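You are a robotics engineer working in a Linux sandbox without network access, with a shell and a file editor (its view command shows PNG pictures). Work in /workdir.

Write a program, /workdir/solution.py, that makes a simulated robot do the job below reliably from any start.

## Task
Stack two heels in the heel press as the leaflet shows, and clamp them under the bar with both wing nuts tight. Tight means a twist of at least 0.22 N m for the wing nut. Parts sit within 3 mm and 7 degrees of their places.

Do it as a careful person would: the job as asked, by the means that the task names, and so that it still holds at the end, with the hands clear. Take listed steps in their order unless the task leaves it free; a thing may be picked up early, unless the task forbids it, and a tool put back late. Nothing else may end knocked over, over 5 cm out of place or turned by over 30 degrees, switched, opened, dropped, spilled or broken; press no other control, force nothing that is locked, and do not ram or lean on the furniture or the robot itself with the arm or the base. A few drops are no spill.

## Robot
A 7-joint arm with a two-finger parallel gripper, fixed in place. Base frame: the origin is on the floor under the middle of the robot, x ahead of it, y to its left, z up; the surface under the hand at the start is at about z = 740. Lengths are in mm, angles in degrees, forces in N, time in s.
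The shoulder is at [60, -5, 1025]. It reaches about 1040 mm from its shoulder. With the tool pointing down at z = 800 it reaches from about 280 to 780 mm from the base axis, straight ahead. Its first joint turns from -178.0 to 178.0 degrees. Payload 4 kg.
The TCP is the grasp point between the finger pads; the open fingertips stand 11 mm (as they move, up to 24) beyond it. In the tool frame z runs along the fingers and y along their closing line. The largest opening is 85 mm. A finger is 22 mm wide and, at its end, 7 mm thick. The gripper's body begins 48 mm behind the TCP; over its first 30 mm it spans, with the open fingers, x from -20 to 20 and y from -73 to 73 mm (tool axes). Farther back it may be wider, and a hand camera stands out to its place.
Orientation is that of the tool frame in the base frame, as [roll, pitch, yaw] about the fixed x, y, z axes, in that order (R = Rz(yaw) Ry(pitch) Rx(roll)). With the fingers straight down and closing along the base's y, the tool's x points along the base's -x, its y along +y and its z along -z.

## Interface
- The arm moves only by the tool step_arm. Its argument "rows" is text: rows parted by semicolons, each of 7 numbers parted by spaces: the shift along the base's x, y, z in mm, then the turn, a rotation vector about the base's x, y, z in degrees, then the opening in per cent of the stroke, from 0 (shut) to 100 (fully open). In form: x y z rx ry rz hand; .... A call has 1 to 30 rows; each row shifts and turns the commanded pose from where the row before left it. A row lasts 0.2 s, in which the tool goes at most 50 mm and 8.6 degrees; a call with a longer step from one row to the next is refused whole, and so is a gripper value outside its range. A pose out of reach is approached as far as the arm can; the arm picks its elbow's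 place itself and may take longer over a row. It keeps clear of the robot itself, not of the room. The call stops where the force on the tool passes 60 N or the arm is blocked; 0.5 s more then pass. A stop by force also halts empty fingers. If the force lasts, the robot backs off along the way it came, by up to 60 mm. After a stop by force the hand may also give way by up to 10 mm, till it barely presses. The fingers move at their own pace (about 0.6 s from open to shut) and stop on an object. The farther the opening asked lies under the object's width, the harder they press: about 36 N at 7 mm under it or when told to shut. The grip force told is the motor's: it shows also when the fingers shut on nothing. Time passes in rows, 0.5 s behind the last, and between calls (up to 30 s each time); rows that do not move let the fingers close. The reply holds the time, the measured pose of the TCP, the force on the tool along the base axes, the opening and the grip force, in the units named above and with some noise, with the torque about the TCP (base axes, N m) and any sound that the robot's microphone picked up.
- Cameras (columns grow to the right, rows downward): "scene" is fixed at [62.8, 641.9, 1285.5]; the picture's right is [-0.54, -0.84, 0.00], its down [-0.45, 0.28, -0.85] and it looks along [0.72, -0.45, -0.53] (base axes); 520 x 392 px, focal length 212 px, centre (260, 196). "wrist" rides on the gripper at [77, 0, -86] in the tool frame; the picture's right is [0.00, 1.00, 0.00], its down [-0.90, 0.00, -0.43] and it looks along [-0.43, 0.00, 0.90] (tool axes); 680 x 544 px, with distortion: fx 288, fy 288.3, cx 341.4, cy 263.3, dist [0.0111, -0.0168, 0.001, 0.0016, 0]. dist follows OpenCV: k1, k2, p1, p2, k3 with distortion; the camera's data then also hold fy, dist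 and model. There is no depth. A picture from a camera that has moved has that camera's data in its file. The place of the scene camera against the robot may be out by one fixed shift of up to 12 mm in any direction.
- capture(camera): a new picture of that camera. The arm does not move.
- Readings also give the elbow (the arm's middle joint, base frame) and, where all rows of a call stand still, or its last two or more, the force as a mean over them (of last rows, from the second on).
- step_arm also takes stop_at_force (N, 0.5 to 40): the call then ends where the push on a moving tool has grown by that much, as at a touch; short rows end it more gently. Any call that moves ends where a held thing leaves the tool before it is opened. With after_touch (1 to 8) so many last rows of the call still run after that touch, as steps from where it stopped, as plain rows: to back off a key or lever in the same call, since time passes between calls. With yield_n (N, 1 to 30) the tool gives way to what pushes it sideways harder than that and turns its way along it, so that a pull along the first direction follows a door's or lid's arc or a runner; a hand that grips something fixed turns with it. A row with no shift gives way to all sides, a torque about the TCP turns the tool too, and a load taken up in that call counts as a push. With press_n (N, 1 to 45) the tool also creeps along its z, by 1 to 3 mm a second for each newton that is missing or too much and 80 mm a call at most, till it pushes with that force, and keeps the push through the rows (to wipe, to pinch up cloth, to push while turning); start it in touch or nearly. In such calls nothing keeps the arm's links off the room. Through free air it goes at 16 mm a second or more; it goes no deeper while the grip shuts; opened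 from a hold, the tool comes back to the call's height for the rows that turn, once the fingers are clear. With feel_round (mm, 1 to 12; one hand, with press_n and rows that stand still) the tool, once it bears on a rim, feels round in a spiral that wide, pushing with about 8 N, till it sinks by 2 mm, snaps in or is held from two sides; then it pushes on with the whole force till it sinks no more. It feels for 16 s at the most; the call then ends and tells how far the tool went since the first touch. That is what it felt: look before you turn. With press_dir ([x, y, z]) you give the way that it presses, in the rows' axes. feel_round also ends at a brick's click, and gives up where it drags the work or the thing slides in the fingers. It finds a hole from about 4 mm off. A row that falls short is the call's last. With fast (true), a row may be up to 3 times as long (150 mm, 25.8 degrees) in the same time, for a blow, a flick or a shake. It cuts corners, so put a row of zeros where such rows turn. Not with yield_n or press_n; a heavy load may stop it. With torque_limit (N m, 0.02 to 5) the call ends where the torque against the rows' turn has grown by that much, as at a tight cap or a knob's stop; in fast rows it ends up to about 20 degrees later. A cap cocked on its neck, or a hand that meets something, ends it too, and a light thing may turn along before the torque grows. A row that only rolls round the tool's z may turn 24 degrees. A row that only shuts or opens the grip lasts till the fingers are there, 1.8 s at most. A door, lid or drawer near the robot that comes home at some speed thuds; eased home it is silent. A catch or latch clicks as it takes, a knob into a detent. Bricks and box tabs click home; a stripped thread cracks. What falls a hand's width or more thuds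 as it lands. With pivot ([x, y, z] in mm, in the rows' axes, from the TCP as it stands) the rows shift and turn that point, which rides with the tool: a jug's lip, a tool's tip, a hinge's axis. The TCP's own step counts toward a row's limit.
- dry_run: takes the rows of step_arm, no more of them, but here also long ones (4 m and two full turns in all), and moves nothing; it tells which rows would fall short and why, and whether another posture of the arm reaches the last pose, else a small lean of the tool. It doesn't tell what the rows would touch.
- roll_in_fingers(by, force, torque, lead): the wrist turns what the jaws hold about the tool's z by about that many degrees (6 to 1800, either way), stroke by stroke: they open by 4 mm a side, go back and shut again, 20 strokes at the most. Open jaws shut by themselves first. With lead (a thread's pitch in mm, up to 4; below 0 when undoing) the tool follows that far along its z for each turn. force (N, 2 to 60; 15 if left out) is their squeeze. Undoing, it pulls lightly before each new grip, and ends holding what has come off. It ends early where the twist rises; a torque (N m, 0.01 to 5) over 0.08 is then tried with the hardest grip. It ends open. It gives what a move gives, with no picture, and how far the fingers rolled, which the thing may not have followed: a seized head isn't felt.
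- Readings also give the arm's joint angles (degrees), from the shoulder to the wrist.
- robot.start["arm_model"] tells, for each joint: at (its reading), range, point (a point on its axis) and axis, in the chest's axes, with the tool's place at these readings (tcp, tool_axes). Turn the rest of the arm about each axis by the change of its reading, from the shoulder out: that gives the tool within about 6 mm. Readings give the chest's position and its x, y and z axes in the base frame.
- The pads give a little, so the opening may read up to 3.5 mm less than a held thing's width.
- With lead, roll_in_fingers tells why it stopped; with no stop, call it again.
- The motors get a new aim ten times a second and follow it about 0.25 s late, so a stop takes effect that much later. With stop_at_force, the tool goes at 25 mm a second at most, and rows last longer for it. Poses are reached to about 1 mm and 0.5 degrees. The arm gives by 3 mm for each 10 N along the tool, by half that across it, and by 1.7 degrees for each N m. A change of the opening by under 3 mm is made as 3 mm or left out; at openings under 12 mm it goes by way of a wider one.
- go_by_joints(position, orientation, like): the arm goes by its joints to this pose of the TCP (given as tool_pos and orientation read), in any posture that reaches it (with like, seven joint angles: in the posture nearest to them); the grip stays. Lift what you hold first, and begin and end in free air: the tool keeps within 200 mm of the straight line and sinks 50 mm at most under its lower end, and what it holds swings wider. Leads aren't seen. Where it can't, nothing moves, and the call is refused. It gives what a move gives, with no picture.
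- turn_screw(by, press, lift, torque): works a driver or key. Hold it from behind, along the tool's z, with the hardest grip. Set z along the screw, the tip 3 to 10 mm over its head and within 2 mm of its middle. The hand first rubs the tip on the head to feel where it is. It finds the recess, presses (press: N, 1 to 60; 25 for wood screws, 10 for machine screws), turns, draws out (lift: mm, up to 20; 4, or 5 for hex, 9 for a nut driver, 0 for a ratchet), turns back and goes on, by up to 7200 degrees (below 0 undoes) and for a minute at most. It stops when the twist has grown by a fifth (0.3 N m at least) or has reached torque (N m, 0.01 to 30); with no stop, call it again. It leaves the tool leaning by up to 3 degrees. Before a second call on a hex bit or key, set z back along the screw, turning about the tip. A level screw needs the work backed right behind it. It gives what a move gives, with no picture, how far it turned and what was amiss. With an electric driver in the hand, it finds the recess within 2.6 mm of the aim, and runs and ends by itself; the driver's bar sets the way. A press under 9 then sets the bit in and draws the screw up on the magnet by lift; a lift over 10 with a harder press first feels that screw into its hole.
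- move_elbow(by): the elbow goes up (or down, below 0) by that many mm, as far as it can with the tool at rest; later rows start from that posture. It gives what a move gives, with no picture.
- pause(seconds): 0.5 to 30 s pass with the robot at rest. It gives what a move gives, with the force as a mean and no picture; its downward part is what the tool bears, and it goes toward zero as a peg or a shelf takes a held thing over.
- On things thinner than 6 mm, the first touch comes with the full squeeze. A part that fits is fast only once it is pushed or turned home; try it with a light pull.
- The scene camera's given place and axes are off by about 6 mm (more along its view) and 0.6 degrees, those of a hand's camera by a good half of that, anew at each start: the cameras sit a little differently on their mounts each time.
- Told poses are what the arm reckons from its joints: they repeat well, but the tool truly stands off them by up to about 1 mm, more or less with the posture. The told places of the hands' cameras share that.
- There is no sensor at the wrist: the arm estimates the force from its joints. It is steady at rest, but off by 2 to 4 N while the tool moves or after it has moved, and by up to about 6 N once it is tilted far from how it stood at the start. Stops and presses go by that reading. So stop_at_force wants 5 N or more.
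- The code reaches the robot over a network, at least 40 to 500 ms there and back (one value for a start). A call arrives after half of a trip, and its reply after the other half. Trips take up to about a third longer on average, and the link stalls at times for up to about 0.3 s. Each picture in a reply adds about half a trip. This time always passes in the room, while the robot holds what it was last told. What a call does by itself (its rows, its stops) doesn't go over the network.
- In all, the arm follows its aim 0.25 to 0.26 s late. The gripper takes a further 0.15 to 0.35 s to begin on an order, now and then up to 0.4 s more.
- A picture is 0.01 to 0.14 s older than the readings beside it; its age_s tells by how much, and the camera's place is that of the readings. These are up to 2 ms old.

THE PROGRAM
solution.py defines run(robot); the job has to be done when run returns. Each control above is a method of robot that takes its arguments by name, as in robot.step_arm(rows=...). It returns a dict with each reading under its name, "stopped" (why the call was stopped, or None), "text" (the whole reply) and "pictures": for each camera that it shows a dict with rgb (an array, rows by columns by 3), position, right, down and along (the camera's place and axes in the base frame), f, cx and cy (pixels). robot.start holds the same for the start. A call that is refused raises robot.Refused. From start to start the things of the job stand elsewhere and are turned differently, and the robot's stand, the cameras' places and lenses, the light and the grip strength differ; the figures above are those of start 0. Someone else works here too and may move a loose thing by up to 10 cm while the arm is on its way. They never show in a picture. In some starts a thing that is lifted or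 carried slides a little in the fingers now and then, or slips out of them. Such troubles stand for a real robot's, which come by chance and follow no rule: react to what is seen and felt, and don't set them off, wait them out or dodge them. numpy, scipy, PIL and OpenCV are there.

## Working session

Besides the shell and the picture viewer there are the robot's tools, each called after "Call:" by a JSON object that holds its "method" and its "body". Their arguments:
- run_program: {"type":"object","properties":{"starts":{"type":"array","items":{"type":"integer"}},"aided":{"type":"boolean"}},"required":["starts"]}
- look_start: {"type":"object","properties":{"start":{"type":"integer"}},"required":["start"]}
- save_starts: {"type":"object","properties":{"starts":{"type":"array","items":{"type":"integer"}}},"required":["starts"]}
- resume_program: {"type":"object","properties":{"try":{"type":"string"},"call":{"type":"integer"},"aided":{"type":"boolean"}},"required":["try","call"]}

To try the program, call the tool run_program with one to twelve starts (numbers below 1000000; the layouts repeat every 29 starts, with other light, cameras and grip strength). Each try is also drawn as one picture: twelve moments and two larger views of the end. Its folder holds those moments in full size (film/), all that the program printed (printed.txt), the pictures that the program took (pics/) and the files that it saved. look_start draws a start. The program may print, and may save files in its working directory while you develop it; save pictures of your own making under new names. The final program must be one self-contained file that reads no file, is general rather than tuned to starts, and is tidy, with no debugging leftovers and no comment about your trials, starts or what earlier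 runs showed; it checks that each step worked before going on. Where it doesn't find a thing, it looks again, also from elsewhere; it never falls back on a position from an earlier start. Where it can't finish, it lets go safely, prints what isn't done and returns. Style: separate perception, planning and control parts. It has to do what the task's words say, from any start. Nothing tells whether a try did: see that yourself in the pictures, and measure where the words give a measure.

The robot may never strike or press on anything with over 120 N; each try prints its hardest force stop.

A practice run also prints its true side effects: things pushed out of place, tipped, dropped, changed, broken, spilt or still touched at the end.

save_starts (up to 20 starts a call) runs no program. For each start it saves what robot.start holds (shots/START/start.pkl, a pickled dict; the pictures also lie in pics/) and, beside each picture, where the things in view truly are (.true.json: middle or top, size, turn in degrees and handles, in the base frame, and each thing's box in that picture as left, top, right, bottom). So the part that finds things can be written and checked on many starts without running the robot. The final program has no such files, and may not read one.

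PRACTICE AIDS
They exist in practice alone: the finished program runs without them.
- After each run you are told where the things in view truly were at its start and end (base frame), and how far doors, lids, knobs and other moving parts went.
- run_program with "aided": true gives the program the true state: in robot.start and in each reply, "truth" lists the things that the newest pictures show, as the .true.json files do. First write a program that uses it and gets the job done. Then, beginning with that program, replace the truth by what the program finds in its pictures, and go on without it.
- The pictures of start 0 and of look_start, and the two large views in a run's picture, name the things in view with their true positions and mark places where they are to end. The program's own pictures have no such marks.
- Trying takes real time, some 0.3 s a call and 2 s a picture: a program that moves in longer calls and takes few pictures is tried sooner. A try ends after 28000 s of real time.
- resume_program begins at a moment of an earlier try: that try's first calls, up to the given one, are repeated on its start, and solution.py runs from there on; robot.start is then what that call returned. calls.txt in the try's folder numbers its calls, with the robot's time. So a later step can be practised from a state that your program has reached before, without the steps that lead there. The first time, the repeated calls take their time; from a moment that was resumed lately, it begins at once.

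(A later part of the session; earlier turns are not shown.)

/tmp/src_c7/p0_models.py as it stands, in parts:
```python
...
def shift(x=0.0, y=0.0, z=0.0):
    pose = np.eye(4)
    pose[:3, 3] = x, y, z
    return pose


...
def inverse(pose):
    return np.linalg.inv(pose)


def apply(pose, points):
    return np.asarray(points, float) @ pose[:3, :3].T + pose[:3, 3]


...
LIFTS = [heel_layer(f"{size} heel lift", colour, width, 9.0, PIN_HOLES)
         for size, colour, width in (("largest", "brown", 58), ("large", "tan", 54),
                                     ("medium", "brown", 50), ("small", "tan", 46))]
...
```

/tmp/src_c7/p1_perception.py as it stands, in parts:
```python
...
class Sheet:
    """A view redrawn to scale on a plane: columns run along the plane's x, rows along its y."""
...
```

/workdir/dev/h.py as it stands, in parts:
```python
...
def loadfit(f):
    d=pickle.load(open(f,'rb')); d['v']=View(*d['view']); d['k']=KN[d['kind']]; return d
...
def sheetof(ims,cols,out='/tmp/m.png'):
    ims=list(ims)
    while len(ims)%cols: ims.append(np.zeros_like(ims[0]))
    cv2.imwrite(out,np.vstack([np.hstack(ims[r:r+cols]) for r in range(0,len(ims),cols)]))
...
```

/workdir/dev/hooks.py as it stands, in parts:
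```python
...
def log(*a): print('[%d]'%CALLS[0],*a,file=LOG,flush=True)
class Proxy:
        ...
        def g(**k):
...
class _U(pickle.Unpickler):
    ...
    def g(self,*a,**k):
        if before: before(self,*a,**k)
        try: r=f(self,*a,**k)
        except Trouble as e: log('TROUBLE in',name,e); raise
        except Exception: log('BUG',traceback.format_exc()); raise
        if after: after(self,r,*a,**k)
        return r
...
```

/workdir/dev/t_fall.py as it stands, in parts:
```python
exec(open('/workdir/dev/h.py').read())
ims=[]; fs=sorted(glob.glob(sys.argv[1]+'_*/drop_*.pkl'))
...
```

```bash
cd /workdir; cat src/p1_perception.py
```

```text
# ======================================================================================
# Perception
# ======================================================================================

def hidden_by_hand(eye, points, opening, margin):
    """Which points the hand hides from an eye, all in the tool frame."""
    boxes = hand_boxes(round(opening))[:-1]
    rays = (points - eye)[:, None, :]
    rays = np.where(np.abs(rays) < 1e-9, 1e-9, rays)
    a, b = (boxes[:, 0] - margin - eye) / rays, (boxes[:, 1] + margin - eye) / rays
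    enter, leave = np.minimum(a, b).max(2), np.maximum(a, b).min(2)
    return ((enter < leave) & (enter < 1) & (leave > 0)).any(1)


def told_camera(picture):
    pose = shift(*picture["position"])
    pose[:3, :3] = Rotation.from_matrix(np.array([picture["right"], picture["down"], picture["along"]]).T).as_matrix()
    return pose


class View:
    """A picture of the wrist camera, with the camera's pose and the hand's state."""

    def __init__(self, picture, tool, opening, mount):
        self.told, self.tool, self.opening = told_camera(picture), tool, opening
        self.focal = np.array([picture["f"], picture.get("fy", picture["f"])])
        self.centre = np.array([picture["cx"], picture["cy"]])
        self.distortion = picture.get("dist", np.zeros(5))
        self.rgb = np.asarray(picture["rgb"], np.float32)
        self.remount(mount)
        self.free = self._free_pixels()
        gains = self._balance()
        self.white = 255 * gains.min()
        self.rgb = np.minimum(self.rgb * gains, self.white)
        red, green, blue = np.moveaxis(cv2.GaussianBlur(self.rgb, (0, 0), 0.7), -1, 0)
        light, warmth = (red + green + blue) / 3, 2 * (red - blue)
        self.channels = np.dstack([light, warmth, -light, warmth + light / 2])

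    def remount(self, mount):
        """Set the camera's error on its mount: a pose in the camera's told frame."""
        self.camera = self.told @ mount
        self.eye = self.camera[:3, 3]

    def _free_pixels(self):
        rows, columns = self.rgb.shape[:2]
        u, v = np.meshgrid(np.arange(2, columns, 4), np.arange(2, rows, 4))
        rays = np.c_[(np.c_[u.ravel(), v.ravel()] - self.centre) / self.focal, np.ones(u.size)]
        camera = inverse(self.tool) @ self.camera
        hidden = hidden_by_hand(camera[:3, 3], apply(camera, 400 * rays), self.opening, 3.0)
        free = (~hidden).reshape(u.shape).astype(np.uint8)
        return cv2.resize(free, (columns, rows), interpolation=cv2.INTER_NEAREST)

    def _balance(self):
        """Gains that make the bench, the commonest greyish surface, a neutral grey of 1."""
        pixels = self.rgb[self.free > 0][::7] + 1
        spread = np.log(pixels.max(1) / pixels.min(1))
        greyish = pixels[(spread < 0.3) & (pixels.mean(1) > 0.8 * np.median(pixels.mean(1)))]
        return (1 / np.median(greyish if len(greyish) > 200 else pixels, axis=0)).astype(np.float32)

    def project(self, points):
        local = (np.asarray(points, float) - self.eye) @ self.camera[:3, :3]
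        depth = np.maximum(local[..., 2], 1e-3)
        x, y = np.clip(local[..., 0] / depth, -1.7, 1.7), np.clip(local[..., 1] / depth, -1.7, 1.7)
        k1, k2, p1, p2, k3 = self.distortion
        r2 = x * x + y * y
        gain = 1 + np.minimum(r2, 2.9) * (k1 + np.minimum(r2, 2.9) * (k2 + np.minimum(r2, 2.9) * k3))
        bent = [x * gain + 2 * p1 * x * y + p2 * (r2 + 2 * x * x), y * gain + p1 * (r2 + 2 * y * y) + 2 * p2 * x * y]
        return np.stack(bent, -1) * self.focal + self.centre

    def sees(self, points, margin=1.0):
        """Which points lie in the picture and are not behind the hand."""
        u, v = self.project(points).T
        inside = (u > 4) & (v > 4) & (u < self.rgb.shape[1] - 5) & (v < self.rgb.shape[0] - 5)
        back = inverse(self.tool)
        return inside & ~hidden_by_hand(apply(back, self.eye), apply(back, points), self.opening, margin)


class Sheet:
    """A view redrawn to scale on a plane: columns run along the plane's x, rows along its y."""

    def __init__(self, view, plane, half_x, half_y, step):
        self.plane, self.step, self.eye, self.white = plane, step, view.eye, view.white
        x, y = np.meshgrid(np.arange(-half_x, half_x + step / 2, step), np.arange(-half_y, half_y + step / 2, step))
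        self.corner = np.array([x[0, 0], y[0, 0]])
        self.points = apply(plane, np.stack([x, y, 0 * x], -1))
        pixels = view.project(self.points).astype(np.float32)
        self.rgb = cv2.remap(view.rgb, pixels, None, cv2.INTER_LINEAR, borderMode=cv2.BORDER_REPLICATE)
        self.seen = cv2.remap(view.free, pixels, None, cv2.INTER_NEAREST) > 0

    def pixels(self, points):
        """The columns and rows at which points in space appear on a level sheet that is square with the base."""
        rays = points - self.eye.astype(points.dtype)
        scale = float(self.plane[2, 3] - self.eye[2]) / self.step / rays[..., 2:]
        return rays[..., :2] * scale + ((self.eye[:2] - self.points[0, 0, :2]) / self.step).astype(points.dtype)

    def pose_at(self, column, row, yaw=0.0):
        return self.plane @ level(*(self.corner + self.step * np.array([column, row])), 0, yaw)


def plate_candidates(view):
    """Poses of green patches that may be the press, those most like its plate first."""
    sheet = Sheet(view, shift(*view.eye[:2], BENCH_Z + PLATE_HEIGHT), 600, 600, 2.5)
    red, green, blue = np.moveaxis(cv2.GaussianBlur(sheet.rgb, (0, 0), 1.0) + 0.02, -1, 0)
    found = []
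    for tint in (1.05, 1.1, 1.18):
        mask = ((green > tint * red) & (green > 0.98 * blue) & (green > 0.2) & sheet.seen).astype(np.uint8)
        mask = cv2.morphologyEx(mask, cv2.MORPH_CLOSE, np.ones((5, 5)))
        mask = cv2.morphologyEx(mask, cv2.MORPH_OPEN, np.ones((3, 3)))
        for contour in cv2.findContours(mask, cv2.RETR_EXTERNAL, cv2.CHAIN_APPROX_SIMPLE)[0]:
            if cv2.contourArea(contour) * sheet.step ** 2 > 3000:
                centre, sides, angle = cv2.minAreaRect(contour)
                unlike = np.abs(np.sort(sides) * sheet.step - 2 * PLATE[1]).sum()
                found.append((unlike, sheet.pose_at(*centre, angle + 90 * (sides[0] > sides[1]))))
    return [pose for _, pose in sorted(found, key=lambda item: item[0])]


@dataclass
class Fit:
    """A model's pose, and the share of its visible edges that the picture bears out."""
    pose: np.ndarray
    support: float
    seen: float


def trace_edges(view, pose, edges, reach):
    """Search across the edges' pictures for the steps that they cause.

    Returns the visible edges, the steps' pixels, the directions of search and which steps were found.
    """
    edges = edges.only(view.sees(apply(pose, edges.points)))
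    if len(edges.points) < 6:
        return edges.only(slice(0)), np.zeros((0, 2)), np.zeros((0, 2)), np.zeros(0, bool)
    pixels = view.project(apply(pose, edges.points))
    ahead = view.project(apply(pose, edges.points + 0.2 * edges.tangents)) - pixels
    ahead /= np.linalg.norm(ahead, axis=1, keepdims=True) + 1e-9
    across = np.c_[-ahead[:, 1], ahead[:, 0]]
    reach = max(1.6, reach * view.focal[0] / np.linalg.norm(apply(pose, edges.points.mean(0)) - view.eye))
    offsets = np.arange(-np.ceil(2 * reach) - 3, np.ceil(2 * reach) + 4) / 2
    lines = pixels[:, None] + offsets[:, None] * across[:, None]
    profiles = sum(cv2.remap(view.channels, (lines + side * ahead[:, None]).astype(np.float32), None, cv2.INTER_CUBIC)
                   for side in (-0.8, 0, 0.8)) / 3
    rows = np.arange(len(pixels))
    profiles = profiles[rows, :, edges.channels % 4]
    fall = profiles[:, :-4] + profiles[:, 1:-3] - profiles[:, 3:-1] - profiles[:, 4:]
    fall = np.where(edges.channels[:, None] >= ANY_LIGHT, np.abs(fall), fall)
    before, at, after = fall[:, :-2], fall[:, 1:-1], fall[:, 2:]
    peaks = np.where((at >= before) & (at > after) & (at > 0.07), np.sqrt(np.abs(at)), 0)
    best = (peaks * np.exp(-0.5 * (offsets[3:-3] / reach) ** 2)).argmax(1)
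    before, at, after = before[rows, best], at[rows, best], after[rows, best]
    fine = np.clip(0.25 * (after - before) / np.maximum(2 * at - before - after, 1e-6), -0.25, 0.25)
    return edges, pixels + (offsets[3:-3][best] + fine)[:, None] * across, across, peaks[rows, best] > 0


def misfit(view, pose, trace):
    """How many pixels each model edge lies from its step in the picture."""
    edges, pixels, across, found = trace
    return ((view.project(apply(pose, edges.points)) - pixels) * across).sum(1) * found


def softened(errors, weights, scale):
    """Residuals whose squares grow only slowly beyond the scale, so that false steps count little."""
    return np.sign(errors) * np.sqrt(weights * np.log1p((errors / scale) ** 2)) * scale / 0.5


def fit_model(views, model, pose, spread, reaches=(4, 2.5, 1.5, 1), pivot=None):
    """Fit a model's edges to some pictures. The spread tells how far the pose may shift and turn, about a pivot."""
    pivot = shift(*pose[:3, 3]) if pivot is None else pivot
    spread, local = np.array(spread, float), inverse(pivot) @ pose
    change = np.zeros(6)
    for reach in reaches:
        models = [model(apply(inverse(pose), view.eye)) for view in views]
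        traces = [trace_edges(view, pose, edges, reach) for view, edges in zip(views, models)]

        def residuals(change):
            trial = pivot @ nudge(change * spread) @ local
            return np.concatenate([softened(misfit(view, trial, trace), trace[0].weights, 0.3 + 0.3 * reach)
                                   for view, trace in zip(views, traces)] + [change])

        change = least_squares(residuals, change, max_nfev=12, xtol=1e-4).x
        pose = pivot @ nudge(change * spread) @ local
    weights = np.concatenate([trace[0].weights for trace in traces])
    borne = np.concatenate([trace[3] & (np.abs(misfit(view, pose, trace)) < 1) for view, trace in zip(views, traces)])
    seen = len(weights) / sum(len(edges.points) for edges in models)
    return Fit(pose, float(weights @ borne / (weights.sum() + 1e-9)), seen)


def fit_press(view, guess):
    """The press's pose from a rough one, whichever way round it stands."""
    fits = [fit_model([view], press_edges, guess @ level(x, y, 0, yaw), (10, 10, 1, 0.3, 0.3, 3), (6, 4, 2.5, 1.5))
            for yaw in (0, 180) for x, y in ((0, 0), (-7, 0), (7, 0), (0, 7), (0, -7))]
    best = max(fits, key=lambda fit: fit.support * min(1, 2 * fit.seen))
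    return Fit(level(*best.pose[:3, 3], yaw_of(best.pose)), best.support, best.seen)


def calibrate(views, press):
    """Solve for the camera's error on its mount and the press's pose, from views in different directions."""
    spread, change = np.array([4, 4, 4, 0.5, 0.5, 0.5, 20, 20, 1, 5]), np.zeros(10)

    def adopt(change):
        mount, (x, y, z, yaw) = nudge((change * spread)[:6]), (change * spread)[6:]
        for view in views:
            view.remount(mount)
        return mount, level(press[0, 3] + x, press[1, 3] + y, BENCH_Z + PLATE_HEIGHT + z, yaw_of(press) + yaw)

    def residuals(change):
        pose = adopt(change)[1]
        errors = [softened(misfit(view, pose, trace), trace[0].weights / 20, 1.0) for view, trace in traces]
        return np.concatenate(errors + [change])

    for least in (3, 4):
        pose = adopt(change)[1]
        fits = [fit_press_near(view, pose) for view in views]
        traces = [(view, trace_edges(view, fit.pose, press_edges(apply(inverse(pose), view.eye)), 1))
                  for view, fit in zip(views, fits) if fit.support > 0.65 and fit.seen > 0.5]
        if len(traces) < least:
            raise Trouble("the press was not seen well enough to calibrate the camera")
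        change = least_squares(residuals, change).x
    return adopt(change)


def fit_press_near(view, press):
    fits = [fit_model([view], press_edges, press @ shift(x, y), (6, 6, 4, 0.6, 0.6, 1), (5, 3, 2, 1.5, 1))
            for x, y in ((0, 0), (-4, -4), (4, 4), (-4, 4), (4, -4))]
    return max(fits, key=lambda fit: fit.support)


def find_leaflet(views, press):
    """The pose of the middle of the leaflet's foot: a long, straight step from the bench up to white."""
    best, guess = 0.0, None
    for yaw in np.arange(-45, 46, 1.5):
        plane = at_height(press, BENCH_Z) @ level(200, 0, 0, yaw)
        total, count = 0, 0
        for view in views:
            sheet = Sheet(view, plane, 150, 510, 3.0)
            light = sheet.rgb.min(2)
            ratio = np.minimum(light[:, 6:], light[:, 4:-2]) / (np.maximum(light[:, :-6], light[:, 2:-4]) + 0.05)
            seen = sheet.seen[:, 6:] & sheet.seen[:, :-6]
            total, count = total + np.clip(5 * (ratio - 1), 0, 1) * seen, count + seen
        step = (total / np.maximum(count, 1)).astype(np.float32)
        length = int(2 * LEAFLET[0] / sheet.step)
        score = cv2.blur(step, (1, length)) * 1.8 - cv2.blur(step, (1, length + 40)) * 0.8 * (length + 40) / length
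        row, column = np.unravel_index(score.argmax(), score.shape)
        if score[row, column] > best:
            best, guess = score[row, column], sheet.pose_at(column + 3, row)
    if best < 0.4:
        return None
    fits = [fit_model([view], leaflet_edges, guess, (5, 20, 0.01, 0.01, 0.01, 1), (25, 12, 6, 3)) for view in views]
    return max(fits, key=lambda fit: fit.support * fit.seen).pose


def colour_mask(sheet, colour):
    """The sheet's pixels that have a part's colour. Glare turns brass pale, or white next to what stays golden."""
    def window(size):
        return np.ones((int(size / sheet.step) | 1,) * 2)

    red, green, blue = np.moveaxis(cv2.GaussianBlur(sheet.rgb, (0, 0), 0.7) + 0.01, -1, 0)
    light = (red + green + blue) / 3
    ruddy, golden = (red - green) / (red + green), (green - blue) / (green + blue)
    around = cv2.blur(cv2.morphologyEx(light, cv2.MORPH_CLOSE, window(55)), (9, 9))
    brass = (golden > 0.21) & (ruddy > -0.03)
    glare = (np.minimum(red, green) > 0.92 * sheet.white) & (cv2.dilate(np.uint8(brass), window(40)) > 0)
    glare &= (golden > 0.05) | (cv2.morphologyEx(red, cv2.MORPH_TOPHAT, window(20)) > 0.05)
    return sheet.seen & {
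        "brown": (ruddy > 0.12) & (golden < 0.2) & (golden > 0.02) & (light < 0.95),
        "tan": (ruddy > -0.02) & (ruddy < 0.15) & (golden > 0.08) & (golden < 0.25) & (light > 0.6 * around),
        "brass": brass | (np.abs(ruddy) < 0.04) & (glare | (golden > 0.06) & (light > 1.15)),
        "black": (light < 0.62 * around) & (np.abs(ruddy) < 0.07) & (np.abs(golden) < 0.1) & (light > 0.1),
        "metal": (np.abs(ruddy) < 0.04) & (np.abs(golden) < 0.06) & (light > 0.55),
    }[colour]


def blobs(sheet, mask):
    """The area and the middle of each patch in a mask, the largest first."""
    mask = cv2.morphologyEx(mask.astype(np.uint8), cv2.MORPH_OPEN, np.ones((3, 3)))
    _, _, stats, centres = cv2.connectedComponentsWithStats(mask)
    areas = stats[1:, cv2.CC_STAT_AREA] * sheet.step ** 2
    return [(areas[index], sheet.pose_at(*centres[1 + index])[:3, 3]) for index in np.argsort(-areas)]
< truncated lines 280-294 >

def match_patches(view, kind, near, floor):
    """Poses near a point at which a part's shape covers its colour, and little of it lies around."""
    step, half, height = 1.25, 32, floor + 9
    sheet = Sheet(view, shift(near[0], near[1], height), 85, 85, step)
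    mask = colour_mask(sheet, kind.colour).astype(np.float32)
    guesses = []
    for rest in kind.rests:
        best, angle = -1.0, 0.0
        for yaw in range(0, 360, 8):
            patch = patch_of(kind, resting(kind, rest, near, yaw, floor), view.eye, height, step, half)
            ring = cv2.dilate(patch, np.ones((7, 7))) - patch
            score = cv2.filter2D(mask, -1, np.float32(patch / patch.sum() - ring / ring.sum()),
                                 borderType=cv2.BORDER_CONSTANT)
            best, angle = np.maximum(best, score), np.where(score > best, yaw, angle)
        peaks = (best >= cv2.dilate(np.float32(best), np.ones((25, 25))) - 1e-6) & (best > 0.45)
        for row, column in zip(*np.nonzero(peaks)):
            point = sheet.points[row, column]
            guesses.append((best[row, column], resting(kind, rest, point, angle[row, column], floor)))
    return guesses


def bar_guesses(sheet):
    """Poses of the bar at pairs of dark spots that lie as far apart as its holes."""
    light = np.log(sheet.rgb.mean(2) + 0.1)
    size = int(18 / sheet.step) | 1
    window = np.ones((size, size))
    depth = cv2.GaussianBlur(cv2.morphologyEx(light, cv2.MORPH_BLACKHAT, window), (0, 0), 2.5 / sheet.step)
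    spots = (depth >= cv2.dilate(depth, window)) & (depth > 0.3) & sheet.seen
    around = cv2.morphologyEx(sheet.rgb.min(2), cv2.MORPH_CLOSE, window)
    for a, b in itertools.combinations(sheet.points[spots & (around > 0.6)], 2):
        if abs(np.linalg.norm(a - b) - 2 * STUD_PLACES[0]) < 6:
            yield level(*(a + b)[:2] / 2, a[2] - BAR.thickness, np.degrees(np.arctan2(*(a - b)[1::-1])) + 90)


def fit_resting(view, part):
    """The pose of a part that rests about where it is thought to; a lying nut may have rolled."""
    kind, pivot = part.kind, level(*part.middle, yaw_of(part.pose))
    spread = (5, 5, 0.6, 8, 3, 10) if part.lying else (5, 5, 0.3, 0.1, 0.1, 10)
    best = None
    for yaw in (0,) if kind is BAR else (0, 18, -18):
        fit = fit_model([view], kind.edges, pivot @ turn(z=yaw) @ inverse(pivot) @ part.pose, spread, pivot=pivot)
        if best is None or fit.support > best.support:
            best = fit
        if not 0.35 < best.support < 0.85:
            break
    return best


def fit_stacked(view, part):
    """The pose of a flat part in the press, where things of any colour may lie beneath it."""
    def outline(eye):
        edges = part.kind.edges(eye).only(slice(len(part.kind.rim)))
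        edges.channels[edges.channels == WARM] = ANY_WARMTH
        return edges

    return fit_model([view], outline, part.pose, (2, 2, 0.3, 0.1, 0.1, 3), (3, 2, 1.5, 1))


def rate_guess(view, part, match):
    """Fit a part from a guess whose patch of colour matches to some degree; returns its merit and its pose.

    From above, a nut on its wings looks like one on its side, which is the commoner rest.
    """
    fit = fit_resting(view, part)
    sound = fit.support > (0.58 if part.kind is NUT else 0.68) and fit.seen > 0.75 and match + fit.support > 1.3
    return sound * (match + fit.support - 0.17 * (slant_of(fit.pose) > 110)), Part(part.kind, fit.pose)


def find_again(view, part, floor):
    """The present pose of a part that should be about where it was, or None; a nut may rest in another way."""
    if part.kind is not NUT:
        fit = fit_resting(view, part)
        return fit.pose if fit.support > 0.65 else None
    guesses = [(match, Part(NUT, pose)) for match, pose in match_patches(view, NUT, part.middle, floor)]
    rated = [rate_guess(view, guess, match) for match, guess in guesses
             if np.linalg.norm(guess.middle - part.middle) < 20]
    merit, found = max(rated, key=lambda item: item[0], default=(0, None))
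    return found.pose if merit else None


def find_parts(view, kinds, allowed, floor):
    """The loose parts of some kinds that a view shows, the best first; allowed tells where to look for them."""
    span = 1.3 * (view.eye[2] - floor)
    sheet = Sheet(view, shift(*view.eye[:2], floor + 9), span, span, span / 330)
    candidates = []
    for colour in sorted({kind.colour for kind in kinds} - {"metal"}):
        for area, near in blobs(sheet, colour_mask(sheet, colour)):
            if (60 < area < 1500 if colour == "brass" else 900 < area < 9000) and allowed(near):
                candidates += [(score, Part(kind, guess)) for kind in kinds if kind.colour == colour
                               for score, guess in match_patches(view, kind, near, floor)]
    if BAR in kinds:
        sheet = Sheet(view, raised(sheet.plane, 3), span, span, sheet.step)
        candidates += [(0.8, Part(BAR, guess)) for guess in bar_guesses(sheet)
                       if all(allowed(end) for end in apply(guess, [(0, y, 12) for y in STUD_PLACES]))]
    rated = [rate_guess(view, part, match) for match, part in candidates if allowed(part.middle)]
    found = []
    for merit, part in sorted(rated, key=lambda item: -item[0]):
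        if merit and all(np.linalg.norm(part.middle - other.middle) > 18 for other in found):
            found.append(part)
    return found


def fit_held(view, kind, expected, pinch):
    """The pose of a part in the fingers, where rubber is squashed.

    One view tells too little of its depth, so a slide toward the fingertips shows as a shift toward the camera.
    """
    pivot = shift(*(apply(expected, pinch.point) - view.tool[:3, 3])) @ view.tool
    squeeze = min(1, view.opening / pinch.width) if kind is TIP else 1
    squash = pinch.jaws @ np.diag([1, squeeze, 1, 1]) @ inverse(pinch.jaws)
    spread = (3, 1, 0.05, 0.2, 1.5 if kind is BAR else 0.3, 2)
    fit = fit_model([view], kind.edges, expected @ squash, spread, pivot=pivot)
    return replace(fit, pose=fit.pose @ inverse(squash))


def unexplained(sheet, colour, known):
    """The sheet's pixels of a colour; they count little where a known part of that colour is to be seen."""
    covered = np.zeros(sheet.seen.shape, np.uint8)
    for part in sorted(known, key=lambda part: part.middle[2]):
        outline = cv2.convexHull(sheet.pixels(apply(part.pose, part.kind.hull)).round().astype(np.int32))
        cv2.fillConvexPoly(covered, outline, int(part.kind.colour == colour))
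    return np.float32(colour_mask(sheet, colour) * (1 - 0.6 * cv2.dilate(covered, np.ones((5, 5)))))


class Clues:
    """What one view tells of a fallen part: where its colour is, and where steps run in each of eight directions."""

    def __init__(self, view, kind, plane, half, known):
        self.kind, self.sheet = kind, Sheet(view, plane, half, half, 1.25)
        self.colour = cv2.GaussianBlur(unexplained(self.sheet, kind.colour, known), (0, 0), 1.0)
        self.sheet.seen[[0, -1]] = self.sheet.seen[:, [0, -1]] = False
        rgb = cv2.GaussianBlur(np.sqrt(self.sheet.rgb), (0, 0), 0.8)
        gx, gy = (cv2.Sobel(rgb, -1, *order, scale=1 / 8) for order in ((1, 0), (0, 1)))
        slopes = [np.linalg.norm(gx * float(np.sin(angle)) - gy * float(np.cos(angle)), axis=2)
                  for angle in (np.arange(8) + 0.5) * np.pi / 8]
        steps = [np.clip((slopes[index] - 1.5 * slopes[index - 4]) / 0.04, 0, 1) for index in range(8)]
        self.steps = {blur: np.array([cv2.GaussianBlur(cv2.dilate(step, np.ones((blur, blur))), (0, 0), blur / 3)
                                      for step in steps]) for blur in (7, 3)}

    def _cells(self, points):
        pixels = (self.sheet.pixels(points) + 0.5).astype(np.int32).clip(0, len(self.colour) - 1)
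        return pixels[..., 1], pixels[..., 0]

    def tally(self, body, corners, tangents, blur):
        """For many poses, the shares of body points seen and coloured, and of corner points seen and on steps.

        A nut has no sharp edges, so its colour counts twice.
        """
        cells = self._cells(body)
        shares = [self.sheet.seen[cells].mean(1), self.colour[cells].mean(1)]
        if self.kind is NUT:
            return np.array(shares + shares)
        ahead = self.sheet.pixels(corners + tangents) - self.sheet.pixels(corners)
        direction = np.floor(np.arctan2(ahead[..., 1], ahead[..., 0]) * (8 / np.pi)).astype(np.int32) % 8
        cells = self._cells(corners)
        seen = self.sheet.seen[cells]
        return np.array(shares + [seen.mean(1), (self.steps[blur][(direction, *cells)] * seen).mean(1)])


def fallen_guesses(views, kind, near, known, floor):
    """Scores and poses near a point, in any attitude, that match all views; the best first.

    Many poses are drawn at random; the most promising ones then climb by ever smaller random changes.
    """
    reach, half, count = (110, 260, 60000) if kind is BAR else (35, 105, 15000)
    clues = [Clues(view, kind, shift(near[0], near[1], floor + 20), half, known) for view in views]
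    rims, ways = (kind.body, kind.body) if kind is NUT else (kind.corners.points, kind.corners.tangents)
    local = [np.float32(points) for points in (kind.body - kind.middle, rims - kind.middle, ways)]
    taken = [part.middle for part in known] + [(0, 0, 0)]

    def rate(middles, turns, blur):
        body, corners, tangents = (points @ np.float32(turns.as_matrix()).transpose(0, 2, 1) for points in local)
        body, corners = (points + np.float32(middles)[:, None] for points in (body, corners))
        seen, coloured, traced, on_steps = sum(clue.tally(body, corners, tangents, blur) for clue in clues)
        likeness = coloured / np.maximum(seen, 1.5) * (0.3 + on_steps / np.maximum(traced, 1.5)) / 1.3
        return likeness - (floor - body[..., 2].min(1)).clip(0) / 30 - (1 - mismatch(middles, taken) / 8).clip(0)

    rng = np.random.default_rng(0)
    heights = floor + 4 + rng.exponential(18, count).clip(0, 75)
    middles = np.c_[near[:2] + rng.uniform(-reach, reach, (count, 2)), heights]
    leans = rng.normal(size=(count, 2)) * rng.choice([5, 20, 60], (count, 1))
    if kind is BAR:
        leans[:, 1] = rng.normal(0, 6, count)
    turns = Rotation.from_euler("yxz", np.c_[leans, rng.uniform(0, 360, count)], degrees=True)
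    best, brood = np.argsort(-rate(middles, turns, 7))[:60], 30
    for size in np.geomspace(1, 0.08, 14):
        parents = np.repeat(best, brood)
        change = size * rng.normal(size=(len(parents), 6)) * (rng.random((len(parents), 6)) < 0.6)
        change *= (4, 20, 5, 4, 30, 4) if kind is BAR else (5, 5, 5, 20, 20, 25)
        change[::brood] = 0
        middles = middles[parents] + turns[parents].apply(change[:, :3])
        turns = turns[parents] * Rotation.from_rotvec(change[:, 3:], degrees=True)
        scores = rate(middles, turns, 7 if size > 0.4 else 3)
        best = scores.reshape(-1, brood).argmax(1) + brood * np.arange(len(best))
    return [(scores[index], nudge(np.r_[middles[index], turns[index].as_rotvec(degrees=True)]) @ shift(*-kind.middle))
            for index in best[np.argsort(-scores[best])]]


def fit_fallen(views, kind, near, known, floor, support):
    """The merit and the pose of a part of a kind that lies near a point in any attitude; the merit may be 0.

    Colour tells little of a nut's attitude, so its plain rests on the bench and on the press's plate are tried first.
    """
    guesses, tried, found = fallen_guesses(views, kind, near, known, floor), [], [(0.0, None)]
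    least = {BAR: 1.47, NUT: 1.05}.get(kind, 1.27)
    if kind is NUT:
        rests = [(match, pose) for view in views for z in (0, PLATE_HEIGHT)
                 for match, pose in match_patches(view, NUT, near, floor + z)
                 if np.linalg.norm(pose[:2, 3] - near[:2]) < 40]
        guesses = [(guesses[0][0], pose) for _, pose in sorted(rests, key=lambda rest: -rest[0])[:8]] + guesses
    for score, guess in guesses:
        points = apply(guess, kind.hull)
        fresh = all(mismatch(points, other).mean() > 1.5 for other in tried)
        if fresh and score > 0.4 and len(tried) < (16 if kind is NUT else 4):
            tried.append(points)
            pivot = guess @ shift(*kind.middle)
            fit = fit_model(views, kind.edges_askew, guess, (4, 4, 4, 10, 10, 10), (3, 2, 1.5, 1), pivot)
            if fit.support > support and fit.seen > 0.3 and fit.support + score > least:
                found.append((fit.support + score, fit.pose))
    return max(found, key=lambda item: item[0])


def is_flipped(view, part):
    """Whether a heel tip has its ribs away from its z axis: the other face shows two dark holes."""
    above = apply(inverse(part.pose), view.eye)[2] > TIP.thickness / 2
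    line = Sheet(view, part.pose @ shift(z=TIP.thickness * above), 1, 17, 1.0).rgb.mean((1, 2))
    holed = max(line[16 + int(y):19 + int(y)].mean() for y in PIN_HOLES) < 0.86 * np.median(line)
    return bool(above == holed)


def settled_nut(pose, floor):
    """A nut in a measured pose; if it stands or lies on the bench in a plain way, it is set right down on it."""
    gap, slant = apply(pose, NUT.hull)[:, 2].min() - floor, slant_of(pose)
    if abs(gap) < 3 and slant < 12:
        return Part(NUT, resting(NUT, NUT.UPRIGHT, apply(pose, NUT.middle), yaw_of(pose), floor))
    if abs(gap) < 3 and 78 < slant < 135 and abs(pose[2, 1]) < 0.42:
        return Part(NUT, raised(pose, -gap))
    return Part(NUT, pose, askew=True)


def find_fallen(views, kinds, near, known, floor, expected=False):
    """The part of one of some kinds that close views show near a point, or None; an expected one needs less proof."""
    fits = [(*fit_fallen(views, kind, near, known, floor, 0.43 if expected else 0.54), kind) for kind in kinds]
    _, pose, kind = max(fits, key=lambda item: item[0])
    if pose is None:
        return None
    if kind is NUT:
        return settled_nut(pose, floor)
    part = Part(kind, pose if pose[2, 2] > 0 else pose @ kind.flip, askew=True)
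    points = apply(part.pose, kind.hull)
    view = max(views, key=lambda each: each.sees(points).mean() + abs(apply(inverse(part.pose), each.eye)[2]) / 1000)
    rest = find_again(view, Part(kind, resting(kind, np.eye(4), part.middle, yaw_of(part.pose), floor)), floor)
    if rest is not None and mismatch(points, apply(rest, kind.hull)).max() < 3.5:
        part = Part(kind, rest)
    part.flipped = kind is TIP and is_flipped(view, part)
    return part


def stains(view, colour, known, floor):
    """Points at which a view shows a patch of a colour that no known part accounts for, the largest first."""
    span = 1.3 * (view.eye[2] - floor)
    sheet = Sheet(view, shift(*view.eye[:2], floor + 20), span, span, span / 330)
    least, most = {"brass": (40, 1500), "metal": (0, 0)}.get(colour, (200, 9000))
    return [point for area, point in blobs(sheet, unexplained(sheet, colour, known) > 0.7) if least < area < most]
```

```bash
cd /workdir; cat > /tmp/a.py <<'E'
exec(open('dev/h.py').read())
ims=[]
for r in ('042_start39','042_start92','042_start128','042_start35'):
  row=[]
  for f in sorted(glob.glob(f'runs/{r}/fits/*_stack.pkl')):
    d=loadfit(f)
    if d['k'] not in LIFTS or d['pose'] is None: continue
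    s=Sheet(d['v'],d['pose']@shift(8,0,9),34,34,0.34); g=np.log(s.rgb.mean(2)+.02)
    m=np.zeros(g.shape,np.uint8); cv2.fillPoly(m,[((d['k'].outline-(8,0)+34)/.34).astype(np.int32)],1); m=cv2.erode(m,np.ones((11,11))).astype(np.float32)
    h=g-cv2.GaussianBlur(g*m,(0,0),20)/(cv2.GaussianBlur(m,(0,0),20)+1e-6)
    im=cv2.cvtColor((128+1500*cv2.GaussianBlur(h,(0,0),1.5)*m).clip(0,255).astype(np.uint8),cv2.COLOR_GRAY2BGR)
    cv2.putText(im,r[-3:]+' '+os.path.basename(f)[:3]+' '+d['kind'].split()[0],(2,12),0,.45,(0,255,255)); row.append(im)
  row=row[:8]
  while len(row)<8: row.append(np.zeros_like(row[0]))
  ims+=row
sheetof(ims,8)
E
python /tmp/a.py
```

```text
(no output)
```

View /tmp/m.png

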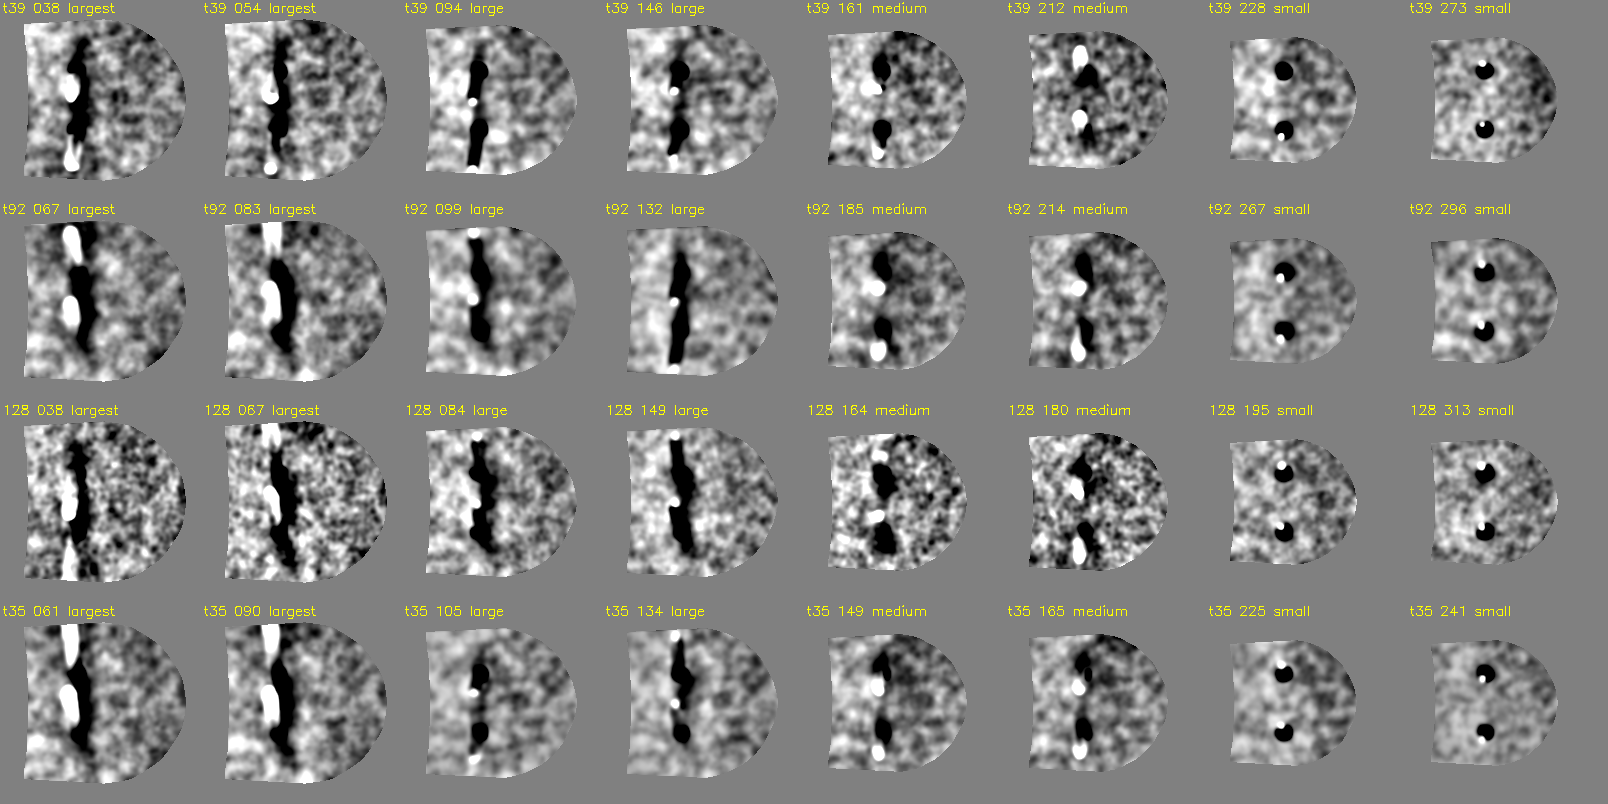

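```bash
cd /workdir; cat > /tmp/a.py <<'E'
exec(open('dev/h.py').read())
def grain(v,pose,k,pins,lo=1.0,hi=5.0):
    st=.5
    s=Sheet(v,pose@shift(8,0,9),34,34,st); g=np.log(s.rgb.mean(2)+.02)
    m=np.zeros(g.shape,np.uint8); cv2.fillPoly(m,[((k.outline-(8,0)+34)/st).astype(np.int32)],1); m=cv2.erode(m,np.ones((11,11)))
    P=apply(inverse(pose),s.points.reshape(-1,3)).reshape(s.points.shape)
    if pins: m[(P[...,0]>-7)&(P[...,0]<6)]=0
    else: m[np.hypot(P[...,0],np.abs(P[...,1])-10)<5]=0
    m=(m&s.seen).astype(np.float32)
    b=lambda s_: cv2.GaussianBlur(g*m,(0,0),s_/st)/(cv2.GaussianBlur(m,(0,0),s_/st)+1e-6)
    return (b(lo)-b(hi))*m,m
def corr(a,ma,b,mb):
    m=ma*mb; return (a*b*m).sum()/np.sqrt((a*a*m).sum()*(b*b*m).sum()+1e-12)
if __name__=='__main__':
  D=[]
  for r in sorted(glob.glob('runs/042_*')):
    for f in sorted(glob.glob(f'{r}/fits/*_stack.pkl')):
      d=loadfit(f)
      if d['k'] not in LIFTS or d['pose'] is None: continue
      D.append((r[-3:],os.path.basename(f)[:3],d['kind'].split()[0],*grain(d['v'],d['pose'],d['k'],True,.7,3)))
  S=sum(d[3]/d[3][d[4]>0].std() for d in D); M=sum(d[4] for d in D)
  last=None
  for r,c,k,g,m in D:
    T=(S-g/g[m>0].std())/np.maximum(M-m,1); mt=np.float32(M-m>3)
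    if r!=last: print('\n',r,end=' '); last=r
    print('%s %.2f/%.2f'%(k[:7],corr(g,m,T,mt),corr(g[::-1],m[::-1],T,mt)),end=' | ')
  cv2.imwrite('/tmp/m.png',cv2.resize((128+100*S/np.maximum(M,1)).clip(0,255).astype(np.uint8),None,fx=4,fy=4,interpolation=cv2.INTER_CUBIC))
E
python /tmp/a.py
```

```text
 128 largest 0.69/-0.03 | largest 0.64/0.03 | large 0.82/-0.01 | large 0.16/0.12 | medium 0.71/-0.00 | medium 0.70/-0.03 | small 0.84/0.08 | small 0.17/-0.00 | 
 t35 largest 0.90/0.08 | largest 0.88/0.03 | large 0.90/0.02 | large 0.86/-0.04 | medium 0.89/-0.00 | medium 0.89/-0.01 | small 0.89/0.02 | small 0.08/-0.03 | 
 t36 largest 0.86/0.04 | largest 0.87/0.03 | large 0.89/0.01 | large 0.89/-0.02 | medium 0.85/0.08 | medium 0.87/-0.02 | small 0.92/0.09 | small 0.16/0.05 | 
 t37 largest 0.91/0.04 | largest 0.89/0.05 | large 0.88/0.02 | large 0.88/0.02 | medium 0.91/0.04 | medium 0.90/0.02 | small 0.91/0.05 | small 0.92/0.04 | 
 t39 largest 0.86/0.03 | largest 0.85/0.03 | large 0.90/-0.02 | large 0.90/0.01 | medium 0.86/-0.02 | medium 0.15/0.05 | small 0.91/0.08 | small 0.16/0.03 | 
 t92 largest 0.82/0.05 | largest 0.86/0.04 | large 0.88/0.05 | large 0.17/0.03 | medium 0.88/0.00 | medium 0.84/0.01 | small 0.17/-0.00 | small 0.89/0.05 | 
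 t94 largest 0.92/0.07 | largest 0.92/0.02 | large 0.91/0.02 | large 0.90/-0.01 | medium 0.92/0.02 | medium 0.91/0.09 | small 0.92/0.05 | small 0.93/0.03 | 
 t99 largest 0.86/0.05 | largest 0.91/0.06 | large 0.87/0.03 | large 0.83/-0.02 | medium 0.88/0.03 | medium 0.88/-0.02 | small 0.91/0.01 | small 0.92/0.00 | 
```

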